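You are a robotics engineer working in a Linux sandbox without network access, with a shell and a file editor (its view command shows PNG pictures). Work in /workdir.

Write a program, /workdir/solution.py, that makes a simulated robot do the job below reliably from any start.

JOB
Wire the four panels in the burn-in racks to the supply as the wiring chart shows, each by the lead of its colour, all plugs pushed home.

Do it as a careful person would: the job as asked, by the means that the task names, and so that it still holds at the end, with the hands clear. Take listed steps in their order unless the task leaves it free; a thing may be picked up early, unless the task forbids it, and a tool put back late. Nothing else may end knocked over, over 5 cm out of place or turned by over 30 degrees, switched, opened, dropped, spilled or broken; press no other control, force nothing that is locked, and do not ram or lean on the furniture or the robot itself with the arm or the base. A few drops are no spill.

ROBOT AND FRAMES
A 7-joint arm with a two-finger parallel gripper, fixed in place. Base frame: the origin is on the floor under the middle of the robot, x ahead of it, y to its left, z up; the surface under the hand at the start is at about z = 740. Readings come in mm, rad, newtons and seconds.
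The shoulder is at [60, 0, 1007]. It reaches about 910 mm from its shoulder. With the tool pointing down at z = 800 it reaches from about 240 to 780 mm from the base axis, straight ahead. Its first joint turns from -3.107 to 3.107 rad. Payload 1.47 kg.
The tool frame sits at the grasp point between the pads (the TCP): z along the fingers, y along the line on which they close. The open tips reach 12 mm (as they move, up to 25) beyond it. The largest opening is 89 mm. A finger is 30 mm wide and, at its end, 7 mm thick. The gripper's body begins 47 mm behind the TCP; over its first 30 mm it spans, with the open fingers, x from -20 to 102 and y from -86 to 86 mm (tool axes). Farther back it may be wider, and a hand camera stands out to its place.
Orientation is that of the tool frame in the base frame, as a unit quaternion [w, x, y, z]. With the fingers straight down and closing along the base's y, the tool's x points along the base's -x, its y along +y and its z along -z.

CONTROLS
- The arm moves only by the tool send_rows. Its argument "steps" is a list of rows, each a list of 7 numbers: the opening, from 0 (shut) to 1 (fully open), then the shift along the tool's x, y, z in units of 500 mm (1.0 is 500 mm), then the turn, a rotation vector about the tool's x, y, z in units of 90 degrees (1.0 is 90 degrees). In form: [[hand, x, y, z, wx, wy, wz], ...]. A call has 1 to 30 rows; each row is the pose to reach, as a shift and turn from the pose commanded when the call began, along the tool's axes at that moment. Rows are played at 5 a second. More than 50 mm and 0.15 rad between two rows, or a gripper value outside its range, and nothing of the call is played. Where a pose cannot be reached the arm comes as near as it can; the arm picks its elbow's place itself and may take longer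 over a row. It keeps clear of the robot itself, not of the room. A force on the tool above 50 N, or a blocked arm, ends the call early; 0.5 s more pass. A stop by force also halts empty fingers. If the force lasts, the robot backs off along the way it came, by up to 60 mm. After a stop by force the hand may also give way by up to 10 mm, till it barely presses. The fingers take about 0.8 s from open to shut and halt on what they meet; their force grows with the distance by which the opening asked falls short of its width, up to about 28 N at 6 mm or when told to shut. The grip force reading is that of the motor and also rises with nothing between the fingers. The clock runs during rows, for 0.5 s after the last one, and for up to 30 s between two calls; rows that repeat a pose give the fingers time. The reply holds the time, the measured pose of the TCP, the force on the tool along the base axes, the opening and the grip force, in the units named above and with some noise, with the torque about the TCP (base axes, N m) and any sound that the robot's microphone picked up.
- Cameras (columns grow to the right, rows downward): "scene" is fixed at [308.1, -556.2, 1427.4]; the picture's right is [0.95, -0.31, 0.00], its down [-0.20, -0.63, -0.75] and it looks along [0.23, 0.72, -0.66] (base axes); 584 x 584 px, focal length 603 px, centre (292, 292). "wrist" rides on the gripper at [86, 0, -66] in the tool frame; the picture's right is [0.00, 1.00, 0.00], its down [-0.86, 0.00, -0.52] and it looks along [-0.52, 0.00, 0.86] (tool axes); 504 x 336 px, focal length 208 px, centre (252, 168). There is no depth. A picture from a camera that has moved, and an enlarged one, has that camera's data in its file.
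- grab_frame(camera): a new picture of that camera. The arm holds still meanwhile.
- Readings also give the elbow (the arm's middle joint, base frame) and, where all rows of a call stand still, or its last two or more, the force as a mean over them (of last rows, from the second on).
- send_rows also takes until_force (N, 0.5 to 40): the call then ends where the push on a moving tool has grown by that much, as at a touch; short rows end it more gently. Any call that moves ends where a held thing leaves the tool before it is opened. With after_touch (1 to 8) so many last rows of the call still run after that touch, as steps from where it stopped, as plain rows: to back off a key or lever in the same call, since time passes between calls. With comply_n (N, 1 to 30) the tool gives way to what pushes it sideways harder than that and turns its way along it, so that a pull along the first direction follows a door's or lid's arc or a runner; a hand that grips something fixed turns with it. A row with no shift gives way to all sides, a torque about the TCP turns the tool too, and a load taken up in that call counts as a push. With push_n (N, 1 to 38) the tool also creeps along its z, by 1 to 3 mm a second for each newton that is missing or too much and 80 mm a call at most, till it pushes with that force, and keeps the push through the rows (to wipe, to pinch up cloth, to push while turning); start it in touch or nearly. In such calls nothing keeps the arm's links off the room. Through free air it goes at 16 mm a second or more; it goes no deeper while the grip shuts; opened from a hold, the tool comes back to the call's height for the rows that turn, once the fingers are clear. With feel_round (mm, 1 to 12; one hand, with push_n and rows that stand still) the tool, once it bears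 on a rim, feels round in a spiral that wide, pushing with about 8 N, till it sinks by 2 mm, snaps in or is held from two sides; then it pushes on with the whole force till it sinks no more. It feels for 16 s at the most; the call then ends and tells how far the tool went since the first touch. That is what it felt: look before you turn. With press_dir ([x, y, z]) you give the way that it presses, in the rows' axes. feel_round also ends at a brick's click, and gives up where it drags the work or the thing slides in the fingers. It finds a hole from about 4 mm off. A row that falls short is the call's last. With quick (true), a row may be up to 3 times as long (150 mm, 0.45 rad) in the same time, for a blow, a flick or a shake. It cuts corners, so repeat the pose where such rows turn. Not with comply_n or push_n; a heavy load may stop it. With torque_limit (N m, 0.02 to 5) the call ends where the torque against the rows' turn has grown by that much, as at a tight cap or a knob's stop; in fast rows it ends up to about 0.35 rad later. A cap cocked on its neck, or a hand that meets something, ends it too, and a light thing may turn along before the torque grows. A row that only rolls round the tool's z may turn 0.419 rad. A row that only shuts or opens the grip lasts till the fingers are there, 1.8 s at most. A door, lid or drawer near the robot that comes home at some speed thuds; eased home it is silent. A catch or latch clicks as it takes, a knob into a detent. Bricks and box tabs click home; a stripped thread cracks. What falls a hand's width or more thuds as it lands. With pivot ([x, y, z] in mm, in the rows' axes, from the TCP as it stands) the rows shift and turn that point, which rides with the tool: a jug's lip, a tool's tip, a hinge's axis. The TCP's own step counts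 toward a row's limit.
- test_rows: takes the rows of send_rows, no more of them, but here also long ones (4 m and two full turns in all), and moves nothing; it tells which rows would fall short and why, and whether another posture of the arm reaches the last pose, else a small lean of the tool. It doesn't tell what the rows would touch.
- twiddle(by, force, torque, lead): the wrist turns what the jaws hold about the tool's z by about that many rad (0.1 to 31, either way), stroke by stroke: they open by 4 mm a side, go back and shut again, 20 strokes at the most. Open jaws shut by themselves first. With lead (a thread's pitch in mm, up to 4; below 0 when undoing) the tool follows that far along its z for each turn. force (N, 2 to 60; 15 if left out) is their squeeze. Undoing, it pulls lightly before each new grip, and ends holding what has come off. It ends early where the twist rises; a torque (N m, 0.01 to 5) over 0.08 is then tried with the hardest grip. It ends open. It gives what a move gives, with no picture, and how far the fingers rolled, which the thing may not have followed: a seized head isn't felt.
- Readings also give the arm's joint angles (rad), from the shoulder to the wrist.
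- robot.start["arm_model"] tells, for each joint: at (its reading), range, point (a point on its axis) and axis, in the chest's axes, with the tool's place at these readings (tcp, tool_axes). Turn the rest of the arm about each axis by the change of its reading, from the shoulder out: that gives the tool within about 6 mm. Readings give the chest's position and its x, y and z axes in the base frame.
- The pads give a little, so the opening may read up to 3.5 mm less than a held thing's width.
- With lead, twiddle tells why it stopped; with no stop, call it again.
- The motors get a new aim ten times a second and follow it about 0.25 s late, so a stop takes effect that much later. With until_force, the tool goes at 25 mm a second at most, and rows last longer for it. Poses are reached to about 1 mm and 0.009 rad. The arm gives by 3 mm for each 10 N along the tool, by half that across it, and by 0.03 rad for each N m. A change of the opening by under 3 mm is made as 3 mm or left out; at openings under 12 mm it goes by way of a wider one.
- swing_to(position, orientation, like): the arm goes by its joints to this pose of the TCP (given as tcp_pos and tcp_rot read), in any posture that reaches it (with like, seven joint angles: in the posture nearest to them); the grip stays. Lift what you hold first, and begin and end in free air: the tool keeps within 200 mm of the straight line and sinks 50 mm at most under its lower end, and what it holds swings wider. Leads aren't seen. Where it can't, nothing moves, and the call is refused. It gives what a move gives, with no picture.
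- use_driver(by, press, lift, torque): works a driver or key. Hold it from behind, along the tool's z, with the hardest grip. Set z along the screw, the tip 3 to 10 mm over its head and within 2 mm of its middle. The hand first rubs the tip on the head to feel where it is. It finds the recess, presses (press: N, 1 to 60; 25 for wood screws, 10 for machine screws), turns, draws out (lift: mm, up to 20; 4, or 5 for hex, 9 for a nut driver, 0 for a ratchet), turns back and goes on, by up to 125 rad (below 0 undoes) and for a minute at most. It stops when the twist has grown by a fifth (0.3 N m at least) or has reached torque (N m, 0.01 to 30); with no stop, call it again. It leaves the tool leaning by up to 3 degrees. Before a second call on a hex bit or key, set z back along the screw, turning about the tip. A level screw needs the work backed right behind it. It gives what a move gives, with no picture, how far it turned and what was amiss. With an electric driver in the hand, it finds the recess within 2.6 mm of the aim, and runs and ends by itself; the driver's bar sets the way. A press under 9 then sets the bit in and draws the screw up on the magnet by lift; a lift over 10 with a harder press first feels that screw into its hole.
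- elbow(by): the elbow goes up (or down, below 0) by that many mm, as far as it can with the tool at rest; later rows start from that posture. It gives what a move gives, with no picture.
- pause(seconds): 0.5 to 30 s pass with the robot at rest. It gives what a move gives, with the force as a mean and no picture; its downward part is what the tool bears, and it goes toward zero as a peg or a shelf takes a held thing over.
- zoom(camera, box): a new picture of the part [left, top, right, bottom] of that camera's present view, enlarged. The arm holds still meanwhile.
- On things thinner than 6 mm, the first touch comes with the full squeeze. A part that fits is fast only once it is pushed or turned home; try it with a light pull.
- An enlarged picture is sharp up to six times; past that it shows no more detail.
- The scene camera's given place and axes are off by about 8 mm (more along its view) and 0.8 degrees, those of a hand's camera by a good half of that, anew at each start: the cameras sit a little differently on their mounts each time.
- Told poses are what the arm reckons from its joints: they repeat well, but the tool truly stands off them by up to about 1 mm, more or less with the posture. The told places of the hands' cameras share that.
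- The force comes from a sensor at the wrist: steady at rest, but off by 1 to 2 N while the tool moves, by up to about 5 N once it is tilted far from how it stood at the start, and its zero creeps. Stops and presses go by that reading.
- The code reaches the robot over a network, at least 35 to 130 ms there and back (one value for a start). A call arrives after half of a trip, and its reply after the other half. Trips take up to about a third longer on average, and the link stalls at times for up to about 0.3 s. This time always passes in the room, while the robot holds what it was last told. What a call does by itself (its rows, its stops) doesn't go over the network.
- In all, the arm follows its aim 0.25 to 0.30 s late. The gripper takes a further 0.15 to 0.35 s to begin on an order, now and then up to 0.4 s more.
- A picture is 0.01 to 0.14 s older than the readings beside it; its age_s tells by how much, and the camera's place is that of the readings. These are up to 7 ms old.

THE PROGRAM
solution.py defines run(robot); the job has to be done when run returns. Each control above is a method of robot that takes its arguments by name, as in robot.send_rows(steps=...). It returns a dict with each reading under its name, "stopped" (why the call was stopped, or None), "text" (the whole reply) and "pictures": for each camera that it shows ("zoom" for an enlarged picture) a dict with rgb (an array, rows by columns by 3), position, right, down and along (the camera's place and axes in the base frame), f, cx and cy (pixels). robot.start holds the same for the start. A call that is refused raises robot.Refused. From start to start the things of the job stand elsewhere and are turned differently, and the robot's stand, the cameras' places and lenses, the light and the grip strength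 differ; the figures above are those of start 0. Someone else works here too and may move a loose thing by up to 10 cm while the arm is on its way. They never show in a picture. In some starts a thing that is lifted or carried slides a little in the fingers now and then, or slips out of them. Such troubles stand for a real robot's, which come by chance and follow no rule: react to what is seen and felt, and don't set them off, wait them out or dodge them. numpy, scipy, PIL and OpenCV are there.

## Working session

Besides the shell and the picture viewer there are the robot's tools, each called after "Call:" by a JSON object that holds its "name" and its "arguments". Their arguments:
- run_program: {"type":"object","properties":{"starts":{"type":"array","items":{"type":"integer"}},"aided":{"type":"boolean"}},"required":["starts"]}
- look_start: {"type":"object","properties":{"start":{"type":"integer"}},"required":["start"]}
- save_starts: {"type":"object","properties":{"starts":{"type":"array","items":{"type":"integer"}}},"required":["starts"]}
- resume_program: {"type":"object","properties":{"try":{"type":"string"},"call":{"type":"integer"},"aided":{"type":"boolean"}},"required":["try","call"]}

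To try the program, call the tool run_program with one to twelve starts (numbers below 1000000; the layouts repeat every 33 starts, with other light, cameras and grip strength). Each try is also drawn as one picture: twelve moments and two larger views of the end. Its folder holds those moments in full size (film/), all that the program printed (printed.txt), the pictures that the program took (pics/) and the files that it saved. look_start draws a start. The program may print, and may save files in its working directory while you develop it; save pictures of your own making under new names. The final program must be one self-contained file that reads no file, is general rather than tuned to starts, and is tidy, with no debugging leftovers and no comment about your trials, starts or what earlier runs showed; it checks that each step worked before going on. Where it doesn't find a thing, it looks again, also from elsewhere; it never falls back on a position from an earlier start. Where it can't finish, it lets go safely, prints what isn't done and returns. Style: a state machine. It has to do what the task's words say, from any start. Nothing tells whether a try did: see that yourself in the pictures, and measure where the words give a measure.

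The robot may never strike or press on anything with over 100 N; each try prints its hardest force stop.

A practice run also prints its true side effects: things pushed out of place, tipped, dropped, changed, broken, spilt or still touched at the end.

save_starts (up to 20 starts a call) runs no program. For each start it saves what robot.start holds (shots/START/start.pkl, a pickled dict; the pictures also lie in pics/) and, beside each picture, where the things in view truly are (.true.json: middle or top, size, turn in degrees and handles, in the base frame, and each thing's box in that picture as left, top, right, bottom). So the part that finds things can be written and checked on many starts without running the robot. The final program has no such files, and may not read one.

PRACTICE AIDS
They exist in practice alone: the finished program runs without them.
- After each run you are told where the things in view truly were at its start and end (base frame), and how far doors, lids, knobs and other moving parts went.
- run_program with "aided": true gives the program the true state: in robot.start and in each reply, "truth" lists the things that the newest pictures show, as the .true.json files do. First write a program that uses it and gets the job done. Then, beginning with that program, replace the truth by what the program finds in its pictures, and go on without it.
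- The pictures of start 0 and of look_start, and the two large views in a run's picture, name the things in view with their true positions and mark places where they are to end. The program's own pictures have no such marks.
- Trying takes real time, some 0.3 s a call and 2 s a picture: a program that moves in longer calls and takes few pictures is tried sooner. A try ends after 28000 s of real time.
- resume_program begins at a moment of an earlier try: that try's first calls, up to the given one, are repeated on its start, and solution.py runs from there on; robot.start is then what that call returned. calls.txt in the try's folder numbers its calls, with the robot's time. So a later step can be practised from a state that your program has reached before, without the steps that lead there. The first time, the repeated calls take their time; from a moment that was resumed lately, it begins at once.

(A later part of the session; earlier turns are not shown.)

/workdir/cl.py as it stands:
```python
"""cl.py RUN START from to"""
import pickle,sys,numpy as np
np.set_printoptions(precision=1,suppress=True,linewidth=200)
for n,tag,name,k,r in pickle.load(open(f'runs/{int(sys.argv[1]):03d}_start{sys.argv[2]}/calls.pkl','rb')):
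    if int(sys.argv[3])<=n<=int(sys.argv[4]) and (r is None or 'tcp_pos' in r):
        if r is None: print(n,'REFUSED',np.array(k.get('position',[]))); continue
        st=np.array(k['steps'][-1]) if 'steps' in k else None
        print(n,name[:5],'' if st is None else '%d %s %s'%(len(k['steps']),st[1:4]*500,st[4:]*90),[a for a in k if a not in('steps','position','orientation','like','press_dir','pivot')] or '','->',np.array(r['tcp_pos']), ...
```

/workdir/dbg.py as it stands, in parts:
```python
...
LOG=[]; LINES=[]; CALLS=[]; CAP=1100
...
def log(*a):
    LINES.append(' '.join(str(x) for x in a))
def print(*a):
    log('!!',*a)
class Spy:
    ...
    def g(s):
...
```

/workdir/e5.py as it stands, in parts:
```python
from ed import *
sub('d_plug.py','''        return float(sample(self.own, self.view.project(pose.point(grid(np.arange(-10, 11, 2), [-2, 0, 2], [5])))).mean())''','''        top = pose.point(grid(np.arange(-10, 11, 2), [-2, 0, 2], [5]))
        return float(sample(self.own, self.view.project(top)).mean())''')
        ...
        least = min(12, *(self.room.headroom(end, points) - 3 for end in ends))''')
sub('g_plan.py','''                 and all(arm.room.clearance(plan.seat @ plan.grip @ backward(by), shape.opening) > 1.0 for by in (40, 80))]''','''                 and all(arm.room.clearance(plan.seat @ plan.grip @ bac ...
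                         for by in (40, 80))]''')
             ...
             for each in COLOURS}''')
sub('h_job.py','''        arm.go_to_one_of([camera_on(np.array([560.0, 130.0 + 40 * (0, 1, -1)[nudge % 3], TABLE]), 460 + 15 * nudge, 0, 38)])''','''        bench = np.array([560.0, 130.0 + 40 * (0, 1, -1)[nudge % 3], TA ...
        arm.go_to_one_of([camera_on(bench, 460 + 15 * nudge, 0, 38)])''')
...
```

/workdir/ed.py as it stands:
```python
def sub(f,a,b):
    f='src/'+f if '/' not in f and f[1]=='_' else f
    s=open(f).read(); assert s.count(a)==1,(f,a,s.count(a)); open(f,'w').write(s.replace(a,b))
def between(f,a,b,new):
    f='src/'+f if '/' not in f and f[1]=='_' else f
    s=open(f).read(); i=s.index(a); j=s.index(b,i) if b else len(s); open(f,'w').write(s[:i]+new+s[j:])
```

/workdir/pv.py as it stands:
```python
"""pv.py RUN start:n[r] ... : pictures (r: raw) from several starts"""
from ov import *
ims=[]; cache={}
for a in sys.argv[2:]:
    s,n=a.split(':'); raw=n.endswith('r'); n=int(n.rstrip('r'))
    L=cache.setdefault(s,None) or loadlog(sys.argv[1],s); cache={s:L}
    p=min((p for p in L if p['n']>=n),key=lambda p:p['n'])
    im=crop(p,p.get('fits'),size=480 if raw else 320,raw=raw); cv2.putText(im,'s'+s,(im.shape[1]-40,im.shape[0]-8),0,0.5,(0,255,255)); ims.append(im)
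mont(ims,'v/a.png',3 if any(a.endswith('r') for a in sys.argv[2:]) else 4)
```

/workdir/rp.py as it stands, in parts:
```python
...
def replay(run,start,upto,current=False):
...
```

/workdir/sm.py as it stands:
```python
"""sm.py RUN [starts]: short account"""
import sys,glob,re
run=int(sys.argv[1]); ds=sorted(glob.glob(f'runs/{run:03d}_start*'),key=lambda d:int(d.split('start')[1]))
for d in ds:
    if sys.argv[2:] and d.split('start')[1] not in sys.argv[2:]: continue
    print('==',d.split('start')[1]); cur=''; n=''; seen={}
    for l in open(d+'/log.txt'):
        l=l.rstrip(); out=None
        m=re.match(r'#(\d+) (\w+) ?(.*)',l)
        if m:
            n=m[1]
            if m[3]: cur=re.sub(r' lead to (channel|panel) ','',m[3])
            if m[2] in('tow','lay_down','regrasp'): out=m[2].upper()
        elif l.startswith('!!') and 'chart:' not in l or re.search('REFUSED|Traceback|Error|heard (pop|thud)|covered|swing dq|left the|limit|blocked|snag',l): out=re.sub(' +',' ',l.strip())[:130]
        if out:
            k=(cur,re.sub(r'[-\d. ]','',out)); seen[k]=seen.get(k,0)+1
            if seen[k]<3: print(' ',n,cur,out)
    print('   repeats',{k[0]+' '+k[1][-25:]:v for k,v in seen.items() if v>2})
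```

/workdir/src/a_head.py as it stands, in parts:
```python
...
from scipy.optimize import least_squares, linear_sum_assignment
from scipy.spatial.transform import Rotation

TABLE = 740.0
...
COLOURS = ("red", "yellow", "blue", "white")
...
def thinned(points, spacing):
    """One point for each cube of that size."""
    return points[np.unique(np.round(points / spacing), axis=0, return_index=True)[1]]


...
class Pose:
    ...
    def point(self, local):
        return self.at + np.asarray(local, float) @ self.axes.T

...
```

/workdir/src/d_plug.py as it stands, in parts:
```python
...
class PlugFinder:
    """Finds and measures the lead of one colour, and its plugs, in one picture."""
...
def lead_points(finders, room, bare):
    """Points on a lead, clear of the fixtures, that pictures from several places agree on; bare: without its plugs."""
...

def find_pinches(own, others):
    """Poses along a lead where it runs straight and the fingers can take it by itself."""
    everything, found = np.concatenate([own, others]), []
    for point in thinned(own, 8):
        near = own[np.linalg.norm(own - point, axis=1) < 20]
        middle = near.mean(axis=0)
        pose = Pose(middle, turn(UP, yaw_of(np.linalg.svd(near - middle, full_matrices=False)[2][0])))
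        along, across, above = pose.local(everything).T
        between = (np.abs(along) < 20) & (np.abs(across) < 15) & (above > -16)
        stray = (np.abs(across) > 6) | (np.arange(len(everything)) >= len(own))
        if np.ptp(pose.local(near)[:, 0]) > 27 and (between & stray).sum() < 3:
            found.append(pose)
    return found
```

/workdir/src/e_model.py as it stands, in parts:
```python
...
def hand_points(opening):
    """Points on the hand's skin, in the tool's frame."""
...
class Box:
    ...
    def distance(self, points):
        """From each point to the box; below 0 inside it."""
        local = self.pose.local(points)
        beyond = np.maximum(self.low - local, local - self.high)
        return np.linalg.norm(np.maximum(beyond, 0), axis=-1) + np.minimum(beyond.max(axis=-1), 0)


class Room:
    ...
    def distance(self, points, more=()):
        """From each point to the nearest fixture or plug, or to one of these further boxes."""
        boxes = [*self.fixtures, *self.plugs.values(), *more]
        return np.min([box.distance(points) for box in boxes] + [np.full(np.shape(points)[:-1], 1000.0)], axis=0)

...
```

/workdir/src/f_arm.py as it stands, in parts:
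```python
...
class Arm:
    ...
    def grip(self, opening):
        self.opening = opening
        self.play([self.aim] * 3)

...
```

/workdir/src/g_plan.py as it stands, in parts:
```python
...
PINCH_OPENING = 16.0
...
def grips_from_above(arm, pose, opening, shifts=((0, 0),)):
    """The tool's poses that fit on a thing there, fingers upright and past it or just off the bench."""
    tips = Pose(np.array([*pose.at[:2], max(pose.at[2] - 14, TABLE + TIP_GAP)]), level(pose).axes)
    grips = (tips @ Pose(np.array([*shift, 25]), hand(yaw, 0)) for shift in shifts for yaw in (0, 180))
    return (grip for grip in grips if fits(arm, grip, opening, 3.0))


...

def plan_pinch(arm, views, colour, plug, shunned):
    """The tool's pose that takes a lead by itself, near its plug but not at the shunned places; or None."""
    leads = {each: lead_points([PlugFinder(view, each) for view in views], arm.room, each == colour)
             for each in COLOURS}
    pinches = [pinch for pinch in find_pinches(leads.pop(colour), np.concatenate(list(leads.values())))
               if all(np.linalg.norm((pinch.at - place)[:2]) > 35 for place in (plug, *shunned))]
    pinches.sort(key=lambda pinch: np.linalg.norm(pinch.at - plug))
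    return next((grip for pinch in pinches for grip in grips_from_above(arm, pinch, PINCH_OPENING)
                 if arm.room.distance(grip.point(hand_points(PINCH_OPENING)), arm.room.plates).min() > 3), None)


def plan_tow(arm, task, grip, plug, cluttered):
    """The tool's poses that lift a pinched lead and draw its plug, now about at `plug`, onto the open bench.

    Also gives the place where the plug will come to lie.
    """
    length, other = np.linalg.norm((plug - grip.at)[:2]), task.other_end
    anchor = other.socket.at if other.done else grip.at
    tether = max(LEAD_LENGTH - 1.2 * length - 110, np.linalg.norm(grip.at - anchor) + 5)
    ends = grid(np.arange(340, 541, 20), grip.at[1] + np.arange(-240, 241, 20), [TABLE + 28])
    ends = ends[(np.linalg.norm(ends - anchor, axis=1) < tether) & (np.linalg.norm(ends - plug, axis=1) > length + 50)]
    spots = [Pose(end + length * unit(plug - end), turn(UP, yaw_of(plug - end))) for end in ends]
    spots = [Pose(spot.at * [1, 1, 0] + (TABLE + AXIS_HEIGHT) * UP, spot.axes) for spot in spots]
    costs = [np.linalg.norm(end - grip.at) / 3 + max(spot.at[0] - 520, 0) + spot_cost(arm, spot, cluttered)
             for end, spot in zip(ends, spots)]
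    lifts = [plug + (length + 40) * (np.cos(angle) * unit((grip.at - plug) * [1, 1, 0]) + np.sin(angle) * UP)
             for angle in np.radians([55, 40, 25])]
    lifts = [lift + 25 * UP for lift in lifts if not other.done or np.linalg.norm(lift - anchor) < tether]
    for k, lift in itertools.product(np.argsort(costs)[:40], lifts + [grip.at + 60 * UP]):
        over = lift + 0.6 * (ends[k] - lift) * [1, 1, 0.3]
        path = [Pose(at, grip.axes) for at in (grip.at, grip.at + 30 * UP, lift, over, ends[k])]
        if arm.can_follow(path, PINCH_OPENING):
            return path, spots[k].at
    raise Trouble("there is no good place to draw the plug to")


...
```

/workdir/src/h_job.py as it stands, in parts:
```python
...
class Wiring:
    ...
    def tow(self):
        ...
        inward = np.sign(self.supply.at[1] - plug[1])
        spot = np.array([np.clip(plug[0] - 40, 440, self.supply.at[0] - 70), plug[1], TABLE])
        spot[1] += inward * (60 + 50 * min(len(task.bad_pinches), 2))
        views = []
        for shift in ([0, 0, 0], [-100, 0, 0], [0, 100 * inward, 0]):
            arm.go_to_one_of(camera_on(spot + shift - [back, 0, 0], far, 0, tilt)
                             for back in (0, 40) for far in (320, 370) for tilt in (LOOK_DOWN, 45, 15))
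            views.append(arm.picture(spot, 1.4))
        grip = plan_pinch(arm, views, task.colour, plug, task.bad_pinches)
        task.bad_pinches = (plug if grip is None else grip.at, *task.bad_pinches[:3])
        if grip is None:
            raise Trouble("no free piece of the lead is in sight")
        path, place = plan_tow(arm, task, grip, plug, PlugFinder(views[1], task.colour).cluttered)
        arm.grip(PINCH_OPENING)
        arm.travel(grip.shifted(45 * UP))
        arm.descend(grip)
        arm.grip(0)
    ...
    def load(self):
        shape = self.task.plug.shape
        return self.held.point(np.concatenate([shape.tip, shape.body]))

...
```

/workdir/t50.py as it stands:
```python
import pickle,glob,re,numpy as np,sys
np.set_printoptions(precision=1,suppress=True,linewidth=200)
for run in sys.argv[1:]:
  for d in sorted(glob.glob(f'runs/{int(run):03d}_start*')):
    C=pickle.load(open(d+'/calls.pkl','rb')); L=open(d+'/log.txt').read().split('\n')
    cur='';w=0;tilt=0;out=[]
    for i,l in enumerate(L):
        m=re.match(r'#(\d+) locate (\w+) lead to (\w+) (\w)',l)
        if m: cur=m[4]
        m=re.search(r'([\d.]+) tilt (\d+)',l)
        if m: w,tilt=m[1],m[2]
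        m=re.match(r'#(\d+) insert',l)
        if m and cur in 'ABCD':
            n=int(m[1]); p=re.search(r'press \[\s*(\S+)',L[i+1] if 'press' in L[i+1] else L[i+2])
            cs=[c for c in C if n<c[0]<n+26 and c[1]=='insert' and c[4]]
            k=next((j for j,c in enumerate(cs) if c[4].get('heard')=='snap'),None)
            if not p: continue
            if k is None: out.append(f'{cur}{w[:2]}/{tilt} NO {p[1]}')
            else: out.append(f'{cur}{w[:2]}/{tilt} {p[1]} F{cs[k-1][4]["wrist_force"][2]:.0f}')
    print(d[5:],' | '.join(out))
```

```bash
cd /workdir && cp -r src old/src_044 && python sm.py 44 | grep -v "swing dq" | cut -c1-150; python t50.py 44
```

```text
== 102
  124 white1 TOW
  392 redC LAY_DOWN
   repeats {}
== 107
  50 yellow3 TOW
  50 yellow3 !! tow: there is no good place to draw the plug to
  104 yellow3 TOW
  206 white1 !! grasp: the fingers closed to 10.0 mm
  361 whiteB LAY_DOWN
   repeats {'yellow3 TOW': 3}
== 132
  319 redC #325 REFUSED swing_to it found no way there; nothing moved [314.3 -93.8 921.5] [-1. -0.8 0.5 2.8 1. 0.8 -1.1] [-1.3 -1. 0.7 2.8 0.
   repeats {}
== 133
  86 blue2 TOW
  278 whiteB !! insert: the plug did not snap in
  300 whiteB LAY_DOWN
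   repeats {}
== 135
  126 white1 TOW
  156 white1 #164 heard None stopped in row 1: the force on the tool passed its limit at 50 N (the readings are from after the stop); the comma
  156 white1 !! grasp: the fingers closed to 4.3 mm
  200 white1 covered
  207 white1 TOW
  530 redC LAY_DOWN
   repeats {'white1 TOW': 5}
== 136
  313 redC covered
  323 redC TOW
   repeats {'redC #swingdq[][]': 3}
== 137
   repeats {}
== 139
   repeats {}
== 140
  48 yellow3 TOW
  48 yellow3 !! tow: there is no good place to draw the plug to
  99 yellow3 TOW
  202 white1 !! grasp: the fingers closed to 0.0 mm
  254 white1 !! grasp: the fingers closed to 0.0 mm
  271 white1 TOW
  319 white1 TOW
  455 whiteB TOW
  455 whiteB !! tow: the lead does not come freely
  551 whiteB TOW
  551 whiteB !! tow: the lead does not come freely
  634 whiteB covered
  678 whiteB covered
  729 whiteB !! tow: no free piece of the lead is in sight
  959 whiteB !! inspect: the white lead to channel 1 is not home
  993 white1 REGRASP
   repeats {'yellow3 TOW': 3, 'whiteB TOW': 9, 'whiteB :theleaddoesnotcomefreely': 8}
== 143
  334 redC LAY_DOWN
   repeats {}
== 144
  382 redC !! inspect: the white lead to panel B is not home
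  421 whiteB REGRASP
   repeats {}
== 145
  269 whiteB TOW
  319 whiteB TOW
  396 whiteB LAY_DOWN
  507 redC LAY_DOWN
   repeats {'whiteB TOW': 3}
044_start102 A15/45 -5.1 F12 | B12/55 -5.4 F14 | D15/55 -2.1 F16 | C15/65 -1. F18
044_start107 A15/55 -1.5 F16 | B15/55 0.8 F9 | D15/55 -0.7 F19 | C15/65 1.1 F16
044_start132 A15/55 0.3 F15 | B15/55 0.2 F16 | D15/55 0.9 F16 | C12/55 1.3 F12
044_start133 A15/55 -0.2 F12 | B12/55 NO -6.2 | D15/55 0.8 F14 | B12/55 0.4 F14 | C15/65 0.6 F17
044_start135 A15/45 0.8 F13 | B15/55 1. F17 | D15/55 -0.9 F17 | C15/65 -0.5 F16
044_start136 A15/55 -0.6 F22 | B12/55 -1.2 F12 | D15/55 1.2 F18 | C15/65 0.6 F9
044_start137 A15/35 -6.1 F16 | B15/55 0.3 F18 | D15/55 -0.1 F15 | C15/65 0. F19
044_start139 A15/55 0.2 F15 | B15/55 0.2 F17 | D15/55 0.2 F14 | C15/65 0.1 F18
044_start140 A15/55 -0.1 F18 | D15/55 1.2 F15 | C15/65 -5.7 F0 | B15/55 -3.7 F13
044_start143 A15/55 -0.5 F16 | B15/55 -0.9 F17 | D15/55 0.9 F17 | C15/65 1.6 F18
044_start144 A12/40 -0.2 F13 | B15/55 0.8 F18 | D15/55 1.3 F21 | C15/65 0.8 F22
044_start145 A15/55 0.6 F15 | B15/55 0.1 F15 | D15/55 0.4 F20 | C15/65 0.5 F15
```

```bash
cd /workdir && grep -n -E "insert|press" runs/044_start137/log.txt | sed -n 9,10p; n=$(grep -E "^#[0-9]+ insert" runs/044_start137/log.txt | sed -n 5p | tr -dc 0-9); python cl.py 44 137 $((n+4)) $((n+20)); n=$(grep -E "^#[0-9]+ insert" runs/044_start140/log.txt | sed -n 7p | tr -dc 0-9); echo; python cl.py 44 140 $((n+1)) $((n+16)); n=$(grep -E "^#[0-9]+ insert" runs/044_start102/log.txt | sed -n 5p | tr -dc 0-9); echo; python cl.py 44 102 $((n+5)) $((n+20))
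```

```text
73:#198 insert 
74:      press [-6.1 -0.3  0.7] [0.1 0.1 0.2] False
202 send_ 1 [1.4 0.3 1.5] [0. 0. 0.]  -> [735.2 462.1 807.9] [-1.3 -1.8  2.3] 15.1  
203 send_ 1 [1.3 0.3 1.6] [0. 0. 0.]  -> [735.7 462.1 807.4] [-1.4 -2.5  3.4] 15.1  
204 send_ 1 [1.3 0.7 1.6] [0. 0. 0.]  -> [735.6 462.1 806.8] [ 0.1 -3.2  4.4] 15.1  
205 send_ 1 [ 3.6 -0.3  1. ] [0. 0. 0.]  -> [735.7 461.9 806.7] [-2.4 -3.3  7.3] 15.1  
206 send_ 1 [3.6 0.5 1. ] [0. 0. 0.]  -> [735.6 461.7 806.5] [-2.2 -2.9 10.1] 15.1  
207 send_ 1 [3.5 0.5 1.1] [0. 0. 0.]  -> [735.7 461.6 806.5] [-3.2 -2.3 13.2] 15.1  
208 send_ 1 [3.4 0.8 1.2] [0. 0. 0.]  -> [735.6 461.5 806.4] [-3.5 -1.5 15.8] 15.1  
209 send_ 1 [3.3 0.9 1.5] [0. 0. 0.]  -> [735.5 461.4 806.3] [-3.  -1.  18.7] 15.1  
210 send_ 1 [3.2 0.8 1.6] [0. 0. 0.]  -> [735.3 461.3 806.1] [-1.8 -0.4 21.3] 15.1  
211 send_ 1 [3.  0.4 1.8] [0. 0. 0.]  -> [735.4 461.2 806. ] [-4.6 -2.  25.2] 15.1  
212 send_ 1 [3.4 1.3 1.3] [0. 0. 0.]  -> [735.2 461.  805.8] [-3.3 -1.6 27.5] 15.1  
213 send_ 1 [-27.   -6.2 -14.3] [0. 0. 0.]  -> [734.4 462.2 806.5] [0.  1.1 2.2] 15.1  
214 send_ 3 [0. 0. 0.] [0. 0. 0.] ['push_n', 'feel_round'] -> [734.4 461.2 803.6] [-0.4  0.9  2.2] 15.1  stopped in row 3: it sank and bears again, or
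215 send_ 1 [0. 0. 0.] [0. 0. 0.]  -> [734.4 461.2 803.7] [-0.6  0.4  1.6] 15.1  
216 send_ 1 [1.6 0.  1.1] [0. 0. 0.]  -> [734.4 461.2 803.7] [-2.  -0.3  3.6] 15.1  
217 send_ 1 [1.6 0.  1.1] [0. 0. 0.]  -> [734.4 461.1 803.6] [-3.1 -1.   5.4] 15.1  
218 send_ 1 [3.1 0.8 1.6] [0. 0. 0.]  -> [734.4 461.  803.5] [-4.4 -2.5  9.3] 15.1  

602 send_ 1 [0.9 0.4 1.8] [0. 0. 0.]  -> [ 685.6 -106.7  814. ] [ 0.9 -0.9 -0.5] 15.1  
603 send_ 1 [ 0.9 -0.1  1.8] [0. 0. 0.]  -> [ 685.4 -106.4  811.5] [ 0.9 -0.7 -0.5] 15.1  
604 send_ 1 [0.8 0.  1.9] [0. 0. 0.]  -> [ 685.4 -106.5  809.4] [ 0.9 -0.6 -0.5] 15.1  
605 send_ 1 [0.8 0.  1.8] [0. 0. 0.]  -> [ 685.6 -106.4  808.5] [ 0.9 -0.7 -0.7] 15.1  
606 send_ 1 [ 0.8 -0.1  1.9] [0. 0. 0.]  -> [ 685.7 -106.4  806.6] [ 0.9 -0.5  0.2] 15.1  
607 send_ 1 [ 0.8 -0.2  1.9] [0. 0. 0.]  -> [ 685.8 -106.4  806.6] [-1.1 -0.1  4.4] 15.1  
608 send_ 1 [ 1.7 -0.6  3.1] [0. 0. 0.]  -> [ 685.9 -106.4  806.6] [-0.7  0.1  7.8] 15.1  
609 send_ 1 [ 1.8 -0.5  3. ] [0. 0. 0.]  -> [ 686.  -106.3  806.5] [-3.9  0.7 13.8] 15.1  
610 send_ 1 [ 2.  -1.6  2.9] [0. 0. 0.]  -> [ 686.  -106.1  806.3] [-2.9 -0.4 16.8] 15.1  
611 send_ 1 [ 1.6 -1.3  3.1] [0. 0. 0.]  -> [ 685.9 -106.   806.3] [-2.5 -0.2 20.2] 15.1  
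612 send_ 1 [ 1.7 -1.1  3.1] [0. 0. 0.]  -> [ 685.9 -105.9  806.2] [-3.3  0.1 25.1] 15.1  
613 send_ 1 [ -9.1   5.6 -17.6] [0. 0. 0.]  -> [ 686.2 -106.5  806.6] [ 1.  -0.8  0.5] 15.1  
614 send_ 3 [0. 0. 0.] [0. 0. 0.] ['push_n', 'feel_round'] -> [ 684.  -104.6  800.3] [ 1.7 -1.1  0.3] 14.8 snap stopped in row 3: it sank and bears again, or
615 send_ 1 [0. 0. 0.] [0. 0. 0.]  -> [ 684.  -104.6  800.4] [ 1.4 -0.9  0. ] 14.8  
616 send_ 1 [1.5 0.1 3.2] [0. 0. 0.]  -> [ 684.1 -104.5  800.3] [-1.9 -0.2  5.8] 14.8  
617 send_ 1 [-1.3 -0.  -3.1] [0. 0. 0.]  -> [ 684.  -104.6  800.4] [ 1.3 -0.9  0.4] 14.8  

245 send_ 1 [1.4 0.5 1.4] [0. 0. 0.]  -> [685.6 515.3 805.3] [-0.4 -0.1  0.2] 15.1  
246 send_ 1 [ 1.5 -0.1  1.3] [0. 0. 0.]  -> [685.6 515.3 804.9] [-1.2 -0.7  2.8] 15.1  
247 send_ 1 [ 1.5 -0.1  1.3] [0. 0. 0.]  -> [685.8 515.4 804.8] [-2.3 -1.7  4.8] 15.1  
248 send_ 1 [2.9 0.7 2.1] [0. 0. 0.]  -> [685.8 515.4 804.7] [-2.5 -1.5  7.4] 15.1  
249 send_ 1 [2.8 0.8 2.1] [0. 0. 0.]  -> [685.7 515.2 804.6] [-1.9 -1.8 10.1] 15.1  
250 send_ 1 [2.9 0.6 2.1] [0. 0. 0.]  -> [685.6 515.1 804.4] [-2.1 -1.1 12.7] 14.9  
251 send_ 1 [2.7 0.6 2.2] [0. 0. 0.]  -> [685.8 515.  804.3] [-3.9 -2.1 15.3] 14.9  
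252 send_ 1 [3.  1.3 2. ] [0. 0. 0.]  -> [685.8 514.9 804.2] [-4.  -2.7 18.9] 14.9  
253 send_ 1 [3.1 1.3 1.8] [0. 0. 0.]  -> [685.4 514.6 804.1] [-0.5  0.2 19.7] 14.9  
254 send_ 1 [2.4 0.1 2.6] [0. 0. 0.]  -> [685.7 514.6 804. ] [-4.3 -3.8 25.2] 15.1  
255 send_ 1 [-21.6  -5.3 -17.7] [0. 0. 0.]  -> [685.8 513.9 804.9] [ 0.  -1.3  2. ] 14.9  
256 send_ 3 [0. 0. 0.] [0. 0. 0.] ['push_n', 'feel_round'] -> [686.1 512.9 801.1] [0.  0.6 0.8] 15.1  stopped in row 3: it sank and bears again, or
257 send_ 1 [0. 0. 0.] [0. 0. 0.]  -> [686.1 512.9 801.2] [-0.6  0.1  0.9] 15.1  
258 send_ 1 [2.4 0.1 2.5] [0. 0. 0.]  -> [686.2 512.8 801.2] [-3.1 -1.9  4.5] 15.1  
259 send_ 1 [2.9 1.  2. ] [0. 0. 0.]  -> [686.  512.7 801.1] [-1.4 -1.2  6.2] 15.1  
260 send_ 1 [2.7 0.4 2.2] [0. 0. 0.]  -> [686.1 512.6 801. ] [-4.1 -3.6 10.6] 15.1  
```

```bash
cd /workdir && awk '/^#44[0-9] locate|^#455/{p=1} /^#1010/{p=0} p' runs/044_start140/log.txt | grep -v -E "fit#|swing dq|recover|carry|release|block" | sed -E 's/ lead to (channel|panel)//; s/ +/ /g' | cut -c1-100 | head -120
```

```text
#455 tow white B
 pinch [543.1 212.6 784.4] plug [576.1 251.1 748.9]
 to [480. 192.6 768. ] [522.7 218.6 746. ]
 pinched 2.9 [543.4 212.7 784.4] 28.0
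!! tow: the lead does not come freely
#475 locate blue D
 at [ 542.7 -217.3 746. ] yaw -97 ([543.0, -216.0, 746.0], -175.0) 15.0 tilt 55
#484 grasp 
 shut 14.8 tips 1.3
 width 14.8
#500 insert 
 press [1.2 0.1 0.2] [0.1 0.2 0. ] True
#514 search white B
#532 locate white B
 crowded
 at [576.3 252.8 748.6] yaw -103 ([577.0, 254.0, 748.0], 77.0) 15.0 tilt None
#538 grasp 
 shut 15.1 tips 4.2
 width 26.8
#551 tow white B
 pinch [511.3 231.2 765.8] plug [576.3 252.8 748.6]
 to [460. 191.2 768. ] [519.8 222.9 746. ]
 pinched 3.2 [511.3 231.2 765.6] 28.3
!! tow: the lead does not come freely
#572 locate red C
 at [ 478.3 -171.2 747.5] yaw -88 ([478.0, -170.0, 746.0], -110.0) 15.0 tilt 65
#580 grasp 
 shut 14.8 tips 2.5
 width 14.8
#601 insert 
 press [-5.7 -0.8 0. ] [-0. 0.1 0.1] False
 felt [0.7 0.5 2. ] [-1.5 -0.4 -2.4] ['snap']
 press2 [0.7 0.5 2. ] [-1.5 -0.4 -2.4] True
#619 search white B
#634 locate white B
 covered
 at [576.5 253.3 747.8] yaw -102 ([577.0, 255.0, 748.0], 79.0) 15.0 tilt None
#641 tow white B
 pinch [508.9 270.8 765.8] plug [576.5 253.3 747.8]
 to [440. 270.8 768. ] [508.6 262. 746. ]
 pinched 3.2 [509.4 270.7 765.4] 27.6
!! tow: the lead does not come freely
#661 search white B
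#678 locate white B
 covered
 at [577.7 253.6 749.1] yaw -101 ([578.0, 255.0, 748.0], 79.0) 15.0 tilt None
#684 tow white B
 pinch [490.7 304.4 765.8] plug [577.7 253.6 749.1]
 to [420. 304.4 768. ] [515.3 273.7 746. ]
 pinched 2.9 [491.2 303.9 765.4] 28.6
!! tow: the lead does not come freely
#704 search white B
#709 locate white B
 crowded
 at [579.5 251.5 748.8] yaw -88 ([580.0, 254.0, 749.0], 92.0) 15.0 tilt 55
#716 grasp 
 shut 14.8 tips 3.8
 width 26.8
#729 tow white B
!! tow: no free piece of the lead is in sight
#739 search white B
#743 locate white B
 at [580.9 251.6 748. ] yaw -91 ([580.0, 254.0, 748.0], 89.0) 15.0 tilt 55
#750 tow white B
 pinch [545.9 203.9 783.8] plug [580.9 251.6 748. ]
 to [460. 203.9 768. ] [514.4 225.3 746. ]
 pinched 2.9 [545.8 204.3 784.1] 27.9
!! tow: the lead does not come freely
#768 search white B
#773 locate white B
 crowded
 at [580.1 251.8 747.5] yaw -92 ([580.0, 254.0, 748.0], 88.0) 15.0 tilt 55
#780 grasp 
 shut 15.1 tips 3.8
 #793 ['out of reach, approached as far as the arm can: row 11 (row 11: the arm is stretched; short 
 width 26.8
#793 tow white B
 pinch [510.6 217.4 769.5] plug [580.1 251.8 747.5]
 to [440. 217.4 768. ] [514.5 235.7 746. ]
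 pinched 2.9 [510.7 216.3 769.5] 27.6
!! tow: the lead does not come freely
#815 search white B
#832 locate white B
 crowded
 at [580.4 251.3 748.5] yaw -94 ([581.0, 253.0, 748.0], 86.0) 15.0 tilt 55
#838 grasp 
 shut 14.8 tips 3.9
 #851 ['out of reach, approached as far as the arm can: row 13 (row 13: the arm is stretched; short 
 width 26.8
#851 tow white B
 pinch [495.1 250.7 765.8] plug [580.4 251.3 748.5]
 to [440. 250.7 768. ] [524.6 251. 746. ]
 pinched 3.2 [494.8 251. 765.9] 27.9
!! tow: the lead does not come freely
#874 search white B
#878 locate white B
 at [581. 251.2 747.7] yaw -91 ([581.0, 253.0, 748.0], 90.0) 15.0 tilt 55
#885 tow white B
 pinch [472.2 281.5 765.8] plug [581. 251.2 747.7]
 to [400. 281.5 768. ] [510.7 262.9 746. ]
 pinched 2.9 [471.9 281.6 765.2] 27.9
!! tow: the lead does not come freely
#905 search white B
#910 locate white B
 crowded
 at [583.2 250.7 746. ] yaw -83 ([583.0, 252.0, 748.0], 97.0) 15.0 tilt 55
#917 grasp 
 shut 15.1 tips 4.3
 width 15.1
#934 insert 
 press [-3.7 0.2 0.6] [-0. 0. 0.1] False
 felt [-0.1 0.4 -2.6] [-0.6 0. 0. ] []
 press2 [ 3.1 -0.1 -2.8] [-0.6 0.2 0.1] True
#959 inspect 
 out yellow 3 0 [642.0, 106.0, 780.0]
 out blue 2 0 [642.0, 154.0, 780.0]
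 out white 1 3.257434306836977 [639.0, 202.0, 780.0]
!! inspect: the white 1 is not home
 out red 4 0 [642.0, 58.0, 780.0]
 out yellow A 0 [686.0, 485.0, 789.0]
```

```bash
cd /workdir && grep -n -E "heard|#79[0-9]|#85[0-9]" runs/044_start140/log.txt | cut -c1-150; python cl.py 44 140 466 474 | cut -c1-150; python cl.py 44 140 545 552 | cut -c1-150;  python cl.py 44 140 565 571 | cut -c1-150; python pv.py 44 140:459r 140:463r 140:549r 140:555r 140:645r 140:889r
```

```text
243:      #793 ['out of reach, approached as far as the arm can: row 11 (row 11: the arm is stretched; short by 6.0 mm and 0.0 '] [ 0.8  1.4 -0.3  0.4
245:#793 tow white lead to panel B
258:      #851 ['out of reach, approached as far as the arm can: row 13 (row 13: the arm is stretched; short by 7.0 mm and 0.0 '] [ 0.8  1.3 -0.3  0.5
260:#851 tow white lead to panel B
466 swing   -> [523.2 152.5 950.8] [ 1.  -0.9 -0.4] 15.7  
467 swing   -> [542.9 212.5 959.5] [ 0.5 -0.7 -0.8] 15.7  
468 swing   -> [542.6 212.1 828.8] [ 0.3 -0.8 -0.8] 15.7  
469 send_ 13 [ 0.  0. 39.] [0. 0. 0.] ['until_force'] -> [543.2 212.4 789.8] [ 0.6 -0.6 -0.6] 15.7  
470 send_ 2 [0. 0. 6.] [0. 0. 0.]  -> [543.3 212.7 784.3] [ 0.6 -0.6 -0.7] 15.7  
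471 send_ 3 [0. 0. 0.] [0. 0. 0.]  -> [543.4 212.7 784.4] [ 1.  -0.5 -0.6] 2.9  
472 send_ 2 [  0.   0. -30.] [0. 0. 0.] ['until_force'] -> [545.  212.1 812.1] [ 3.  -0.8 -2. ] 2.9  stopped in row 2: the force on the tool chang
473 send_ 3 [0. 0. 0.] [0. 0. 0.]  -> [542.7 212.4 811.7] [ 0.5 -0.7 -0.8] 28.1  
474 send_ 3 [  0.   0. -30.] [0. 0. 0.] ['until_force'] -> [542.9 212.8 841.6] [ 0.4 -0.7 -0.7] 28.1  
545 send_ 2 [0. 0. 6.] [0. 0. 0.]  -> [576.1 252.8 769.2] [ 0.6 -0.5 -0.6] 27.2  
546 send_ 3 [0. 0. 0.] [0. 0. 0.]  -> [576.  252.8 769.3] [ 0.7 -0.5 -0.6] 15.1  
547 send_ 4 [  0.   0. -40.] [0. 0. 0.] ['until_force'] -> [575.5 252.5 808.8] [ 0.5 -0.7 -1.2] 15.1  
549 send_ 10 [ 0.  0. 80.] [0. 0. 0.] ['until_force'] -> [576.4 253.2 769.2] [ 0.4 -0.7 -0.2] 14.8  stopped in row 6: the force on the tool chang
550 send_ 3 [0. 0. 0.] [0. 0. 0.]  -> [576.4 253.2 769.2] [ 0.8 -0.5 -0.7] 26.8  
551 send_ 14 [  0.   0. -70.] [0. 0. 0.] ['until_force'] -> [575.9 252.9 838.9] [ 0.9 -0.5 -0.8] 26.8  
552 swing   -> [576.1 252.9 959.6] [ 0.4 -0.6 -1. ] 26.8  
565 send_ 13 [ 0.  0. 39.] [0. 0. 0.] ['until_force'] -> [511.4 231.3 771.2] [ 0.6 -0.5 -0.6] 16.4  
566 send_ 2 [0. 0. 6.] [0. 0. 0.]  -> [511.2 231.1 765.7] [ 0.9 -0.5 -0.6] 16.4  
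567 send_ 3 [0. 0. 0.] [0. 0. 0.]  -> [511.3 231.2 765.6] [ 1.  -0.6 -0.6] 3.2  
568 send_ 2 [  0.   0. -30.] [0. 0. 0.] ['until_force'] -> [511.  231.2 796.3] [ 0.9 -0.4 -1. ] 3.2  
569 send_ 5 [  2.8  -5.6 -66.6] [0. 0. 0.] ['until_force'] -> [516.7 231.9 841.4] [ 3.3 -1.2 -2.5] 3.2  stopped in row 4: the force on the tool chang
570 send_ 3 [0. 0. 0.] [0. 0. 0.]  -> [515.1 232.4 841. ] [ 0.8 -0.7 -0.7] 28.1  
571 send_ 3 [  0.   0. -30.] [0. 0. 0.] ['until_force'] -> [515.1 232.8 870.9] [ 0.6 -0.6 -0.8] 28.1  
```

View /workdir/v/a.png

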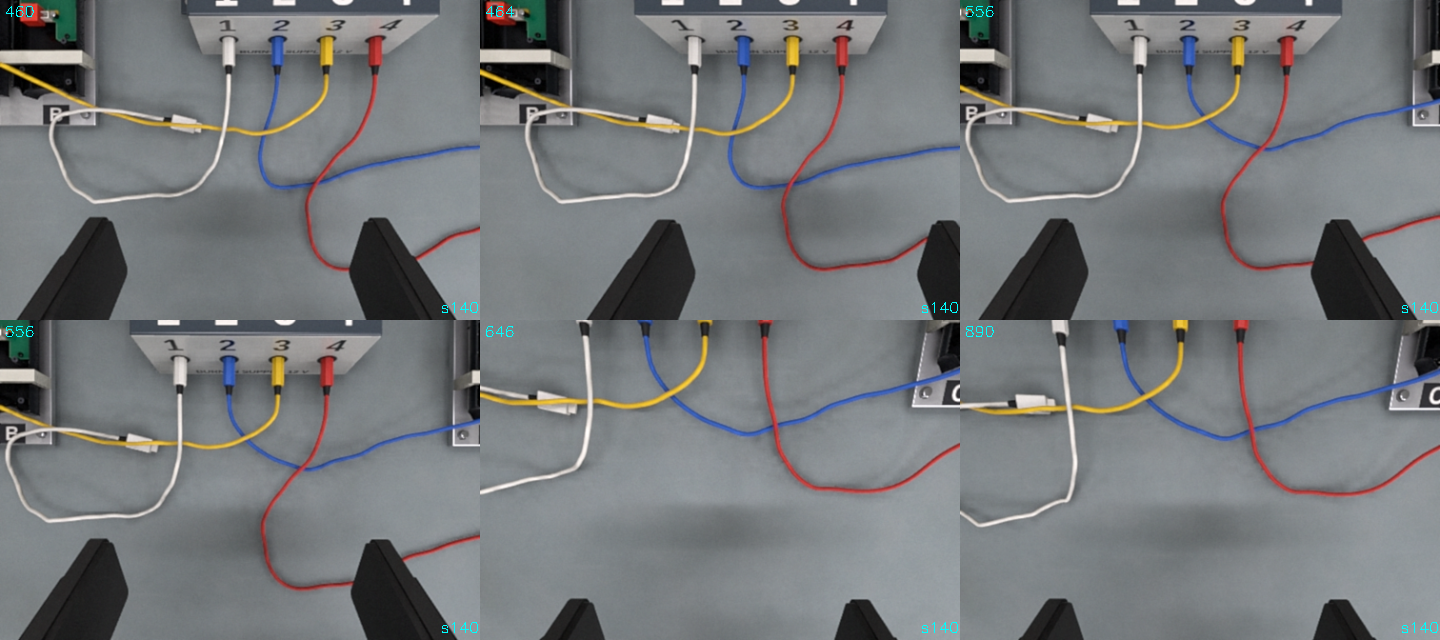

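```bash
cd /workdir && awk '/^#1[89][0-9] locate white/{p=1} /^#271/{p=0} p' runs/044_start140/log.txt | grep -v -E "swing dq|recover|carry|release|block" | sed -E 's/ lead to (channel|panel)//; s/ +/ /g' | cut -c1-110 | head -30; python cl.py 44 140 203 212 | cut -c1-140;  awk '/^#14[0-9] locate white/{p=1} /^#200/{p=0} p' runs/044_start135/log.txt | sed -E 's/ lead to (channel|panel)//; s/ +/ /g' | cut -c1-110 | head -12; python cl.py 44 135 158 170 | cut -c1-140; python pv.py 44 140:198 140:201 140:207 140:259 107:203 107:211 135:153 135:161
```

```text
#195 locate white 1
 crowded
 at [561.3 -88.8 746. ] yaw -78 ([561.0, -88.0, 747.0], -32.0) 12.0 tilt 0
#202 grasp 
 fit#206 round 12.0 0.53 0.23 [-0.7 0. -0. ] [-0. -0. -0.4]
 shut 0.0 tips 10.8
 width 0.0
!! grasp: the fingers closed to 0.0 mm
#213 locate red 4
 at [442.4 352.2 746. ] yaw 94 ([443.0, 353.0, 746.0], 24.0) 12.0 tilt 0
#221 grasp 
 fit#225 round 12.0 0.41 1.00 [ 0.1 -0.1 -0. ] [-0. 0. -0.1]
 shut 11.5 tips 0.8
 fit#230 round 12.0 0.46 1.00 [0.4 0.1 0.8] [-0. -4.4 -0.3]
 fit#230 round 12.0 0.46 0.99 [-3.9 0.1 -2.3] [ 0. -5.8 0.4]
 width 11.5
 fit#233 round 12.0 0.53 0.92 [ 0.6 -0.6 -1.3] [-0. -0. 0.2]
 fit#233 round 12.0 0.53 0.92 [ 0.3 -0.6 -1.5] [0. 0.2 0.2]
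#234 insert 
 press [-1.2 0.3 -0.9] [0.1 0. 0.3] True
#247 locate white 1
 crowded
 at [562.5 -88. 747.6] yaw -76 ([562.0, -88.0, 746.0], 7.0) 12.0 tilt 0
#254 grasp 
 fit#258 round 12.0 0.47 0.29 [ 0.9 0. -0. ] [-0. -0. -0.7]
 shut 0.0 tips 10.9
 width 0.0
!! grasp: the fingers closed to 0.0 mm
#265 locate white 1
 at [563.6 -87.7 746.6] yaw -76 ([564.0, -88.0, 747.0], 8.0) 12.0 tilt 0
203 send_ 3 [0. 0. 0.] [0. 0. 0.]  -> [647.6 -35.1 835.1] [ 0.3  0.1 -0.3] 23.9  
204 swing   -> [559.6 -80.9 808.4] [ 0.2  0.  -0.4] 23.9  
205 send_ 2 [ 0.  0. 26.] [0. 0. 0.] ['until_force'] -> [559.5 -81.  782.4] [ 0.   0.  -0.5] 23.9  
207 send_ 3 [0. 0. 8.] [0. 0. 0.] ['until_force'] -> [559.7 -80.9 774.9] [ 0.3  0.1 -0.4] 23.9  
208 send_ 2 [0. 0. 6.] [0. 0. 0.]  -> [561.  -80.6 772.8] [0.  0.4 5.3] 24.5  
209 send_ 1 [-0.   0.  -3.7] [0. 0. 0.]  -> [560.  -80.8 773.1] [-0.7  0.1  2.2] 23.9  
210 send_ 3 [0. 0. 0.] [0. 0. 0.]  -> [561.4 -80.6 776. ] [-0.1  0.7  6.1] 0.0  
211 send_ 3 [0. 0. 0.] [0. 0. 0.]  -> [561.2 -80.7 776.2] [ 0.2 -0.2 -0.6] 28.1  
212 send_ 3 [ -0.   0. -30.] [0. 0. 0.] ['until_force'] -> [559.1 -80.7 802.6] [ 0.1  0.  -0.8] 28.1  
158 swing   -> [557.9 215.2 874.6] [ 0.2 -0.3 -0.3] 23.6  
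159 swing   -> [558.6 215.3 809.6] [0.7 0.  0.2] 23.6  
160 send_ 2 [ 0.  0. 26.] [0. 0. 0.] ['until_force'] -> [558.  214.8 782.7] [ 0.7 -0.5  0.1] 23.6  
162 send_ 3 [0. 0. 8.] [0. 0. 0.] ['until_force'] -> [558.2 215.  775.3] [1.  0.  0.4] 23.6  
163 send_ 2 [0. 0. 6.] [0. 0. 0.]  -> [558.5 214.8 768.7] [1.1 0.  0.9] 23.6  
164 send_ 3 [0. 0. 0.] [0. 0. 0.]  -> [557.3 210.9 776.6] [ 0.1 -0.2  1.2] 4.3  stopped in row 1: the force on the tool passe
165 send_ 3 [0. 0. 0.] [0. 0. 0.]  -> [558.2 210.1 776.1] [ 0.5 -0.1 -0.2] 28.3  
166 send_ 3 [ -0.2   0.3 -30. ] [0. 0. 0.] ['until_force'] -> [558.  209.8 806.2] [ 0.2 -0.3 -0.4] 28.3  
167 send_ 8 [-53.4  28.1 -39.5] [0. 0. 0.] ['until_force'] -> [501.5 189.  845.9] [ 0.  -0.4 -0.2] 28.3  
168 swing   -> [465.5 322.4 834.5] [-0.1 -0.4 -0.1] 28.3  
169 swing   -> [436.6 430.1 835. ] [-0.2 -0.3  0.3] 28.3  
170 send_ 3 [0. 0. 0.] [0. 0. 0.]  -> [437.1 429.8 835.4] [ 0.  -0.4  0.1] 88.8  
```

View /workdir/v/a.png

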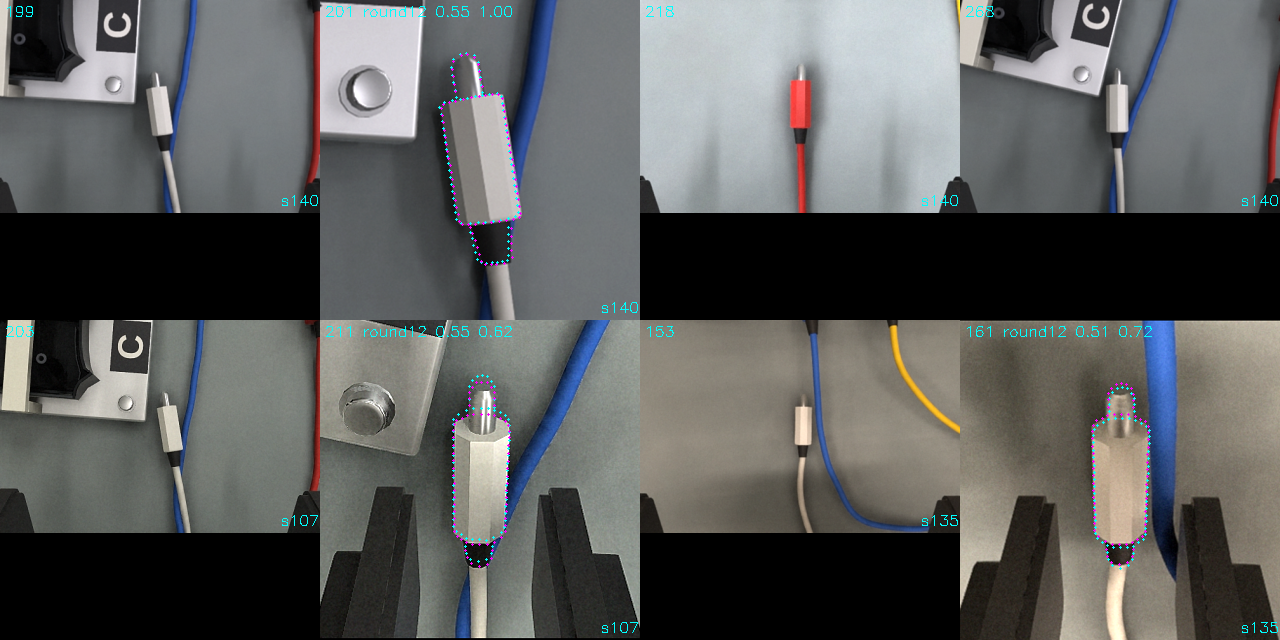

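```bash
cd /workdir && python - <<'E'
from ed import *
sub('a_head.py','from scipy.spatial.transform import Rotation\n','from scipy.sparse.csgraph import dijkstra\nfrom scipy.spatial.transform import Rotation\n')
sub('d_plug.py','''def find_pinches(own, others):''','''def along_lead(start, places, lead):
    """How far each place is from the start, by short steps over the points of the lead."""
    nodes = np.concatenate([[start], places, thinned(lead, 8)])
    steps = np.linalg.norm(nodes[:, None] - nodes, axis=2) + 0.01
    return dijkstra(np.where(steps < 25, steps, 4 * steps), indices=0)[1:len(places) + 1]


def find_pinches(own, others):''')
between('g_plan.py','def plan_pinch','def plan_tow','''def plan_pinch(arm, views, task, plug):
    """The tool's pose that takes a lead by itself, near its plug and far from a wired end; or None."""
    leads = {each: lead_points([PlugFinder(view, each) for view in views], arm.room, each == task.colour)
             for each in COLOURS}
    own = leads.pop(task.colour)
    pinches = [pinch for pinch in find_pinches(own, np.concatenate(list(leads.values())))
               if all(np.linalg.norm((pinch.at - place)[:2]) > 35 for place in (plug, *task.bad_pinches))]
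    places = np.reshape([pinch.at for pinch in pinches], (-1, 3))
    costs = np.linalg.norm(places - plug, axis=1)
    if task.other_end.done:
        costs += 2 * np.maximum(300 - along_lead(task.other_end.socket.point([-40, 0, 0]), places, own), 0)
    return next((grip for k in np.argsort(costs) for grip in grips_from_above(arm, pinches[k], PINCH_OPENING)
                 if arm.room.distance(grip.point(hand_points(PINCH_OPENING)), arm.room.plates).min() > 3), None)


''')
sub('h_job.py','plan_pinch(arm, views, task.colour, plug, task.bad_pinches)','plan_pinch(arm, views, task, plug)')
E
./mk.sh dev; cat rp.py; ls shots | tr '\n' ' '
```

```text
"""replay(run,start,upto,src=None) -> namespace, W : feeds the recorded replies to the program up to a call"""
import pickle,glob,numpy as np
class Halt(BaseException): pass
def replay(run,start,upto,current=False):
    d=f'runs/{run:03d}_start{start}'
    src=open(d+'/solution.py').read().split('STATES=')[0] if not current else ''.join(open(f).read() for f in sorted(glob.glob('src/*.py')))
    import types,sys
    mod=types.ModuleType('sol'); sys.modules['sol']=mod; ns=mod.__dict__; exec(compile(src,'sol.py','exec'),ns)
    calls=pickle.load(open(d+'/calls.pkl','rb')); pics={}
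    for p in pickle.load(open(d+'/log.pkl','rb')): pics.setdefault(p['n'],[]).append(p)
    class R:
        class Refused(Exception): pass
        def __init__(s):
            s.i=0
            s.start=pickle.load(open(f'shots/{start}/start.pkl','rb')) if glob.glob(f'shots/{start}/start.pkl') else None
        def __getattr__(s,name):
            def call(**k):
                n,tag,nm,kk,r=calls[s.i]
                if n>upto: raise Halt()
                s.i+=1
                assert nm==name,(n,nm,name)
                if r is None: raise s.Refused('x')
                r=dict(r); r['pictures']={('zoom' if name=='zoom' else 'wrist'):p for p in pics.get(n,[])}
                return r
            return call
    W=ns['Wiring'](R())
    try: W.run()
    except Halt: pass
    return ns,W
0 1 10 11 12 13 14 15 16 17 18 19 2 3 4 45 46 5 6 68 7 8 9 
```

Call:
{"name": "save_starts", "arguments": {"starts": [140,145]}}

```text
shots/140: start.pkl, pics/000_scene.true.json, pics/000_wrist.true.json
shots/145: start.pkl, pics/000_scene.true.json, pics/000_wrist.true.json
```

```bash
cd /workdir && cat > t54.py <<'E'
from rp import *
import sys,time
np.set_printoptions(precision=0,suppress=True)
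for run,start,upto in ((44,140,465),(44,140,561),(44,140,651),(44,145,279),(44,145,329)):
    d=f'runs/{run:03d}_start{start}'
    ns,W=replay(run,start,upto)
    P=[p for p in pickle.load(open(d+'/log.pkl','rb')) if p['tag']=='tow' and upto-14<p['n']<=upto][-3:]
    new={}; exec(''.join(open(f).read() for f in sorted(glob.glob('src/*.py'))),ns)
    views=[ns['View'](p,W.arm.mount) for p in P]
    t=W.task; plug=t.plug.pose.at; t.bad_pinches=()
    t0=time.time(); g=ns['plan_pinch'](W.arm,views,t,plug)
    print(start,upto,[p['n'] for p in P],'plug',plug,'pinch',g and g.at,round(time.time()-t0,1))
    if g:
        try: path,place=ns['plan_tow'](W.arm,t,g,plug,ns['PlugFinder'](views[1],t.colour).cluttered); print('   ',[p.at for p in path[2:]],place)
        except Exception as e: print('   ',e)
E
python t54.py 2>&1 | grep -v -E "^(chart|tow|grasp|locate)"; grep -E "pinch |   to " runs/044_start145/log.txt
```

```text
140 465 [460, 462, 464] plug [576. 251. 749.] pinch [496. 316. 783.] 0.4
    [array([512., 303., 891.]), array([469., 334., 869.]), array([440., 356., 768.])] [521. 293. 746.]
140 561 [556, 558, 560] plug [576. 253. 749.] pinch [500. 271. 805.] 0.4
    [array([510., 268., 871.]), array([468., 270., 852.]), array([440., 271., 768.])] [517. 261. 746.]
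140 651 [644, 646, 648] plug [577. 253. 748.] pinch [497. 321. 766.] 0.4
    [array([513., 307., 891.]), array([469., 339., 869.]), array([440., 361., 768.])] [521. 297. 746.]
Traceback (most recent call last):
  File "/workdir/t54.py", line 10, in <module>
    t=W.task; plug=t.plug.pose.at; t.bad_pinches=()
                   ^^^^^^^^^^^
AttributeError: 'NoneType' object has no attribute 'pose'
   pinch [541.7  46.6 765.8] plug [ 467.7 -189.   742. ]
   to [500.  186.6 768. ] [478.9 -58.9 746. ]
   pinch [503.1 116.3 798.6] plug [478.9 -58.9 746. ]
   to [540.  236.3 768. ] [504.2  63.6 746. ]
   pinch [532.2 227.9 765.8] plug [549.4 261.  746. ]
   to [460.  227.9 768. ] [494.1 240.5 746. ]
```

```bash
cd /workdir && cat > t54.py <<'E'
from rp import *
import sys,time,re
np.set_printoptions(precision=0,suppress=True)
run,start=44,145
d=f'runs/{run:03d}_start{start}'; L=open(d+'/log.txt').read(); LOG=pickle.load(open(d+'/log.pkl','rb'))
for m in re.finditer(r'#(\d+) tow .*\n +pinch \[(.*?)\] plug \[(.*?)\]',L):
    P=[p for p in LOG if p['tag']=='tow' and p['n']>int(m[1])][:3]
    ns,W=replay(run,start,P[-1]['n'])
    exec(''.join(open(f).read() for f in sorted(glob.glob('src/*.py'))),ns)
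    views=[ns['View'](p,W.arm.mount) for p in P]
    t=W.task; plug=np.array(m[3].split(),float); t.bad_pinches=()
    g=ns['plan_pinch'](W.arm,views,t,plug)
    print('>',m[1],'plug',plug,'old',m[2],'new',g and g.at)
E
python t54.py 2>&1 | grep  -E "^>|Error"; python pv.py 44 145:274r 145:324r 145:365r
```

```text
> 269 plug [ 468. -189.  742.] old 541.7  46.6 765.8 new [542.  47. 766.]
> 319 plug [479. -59. 746.] old 503.1 116.3 798.6 new [503. 116. 799.]
> 351 plug [549. 261. 746.] old 532.2 227.9 765.8 new [532. 228. 766.]
```

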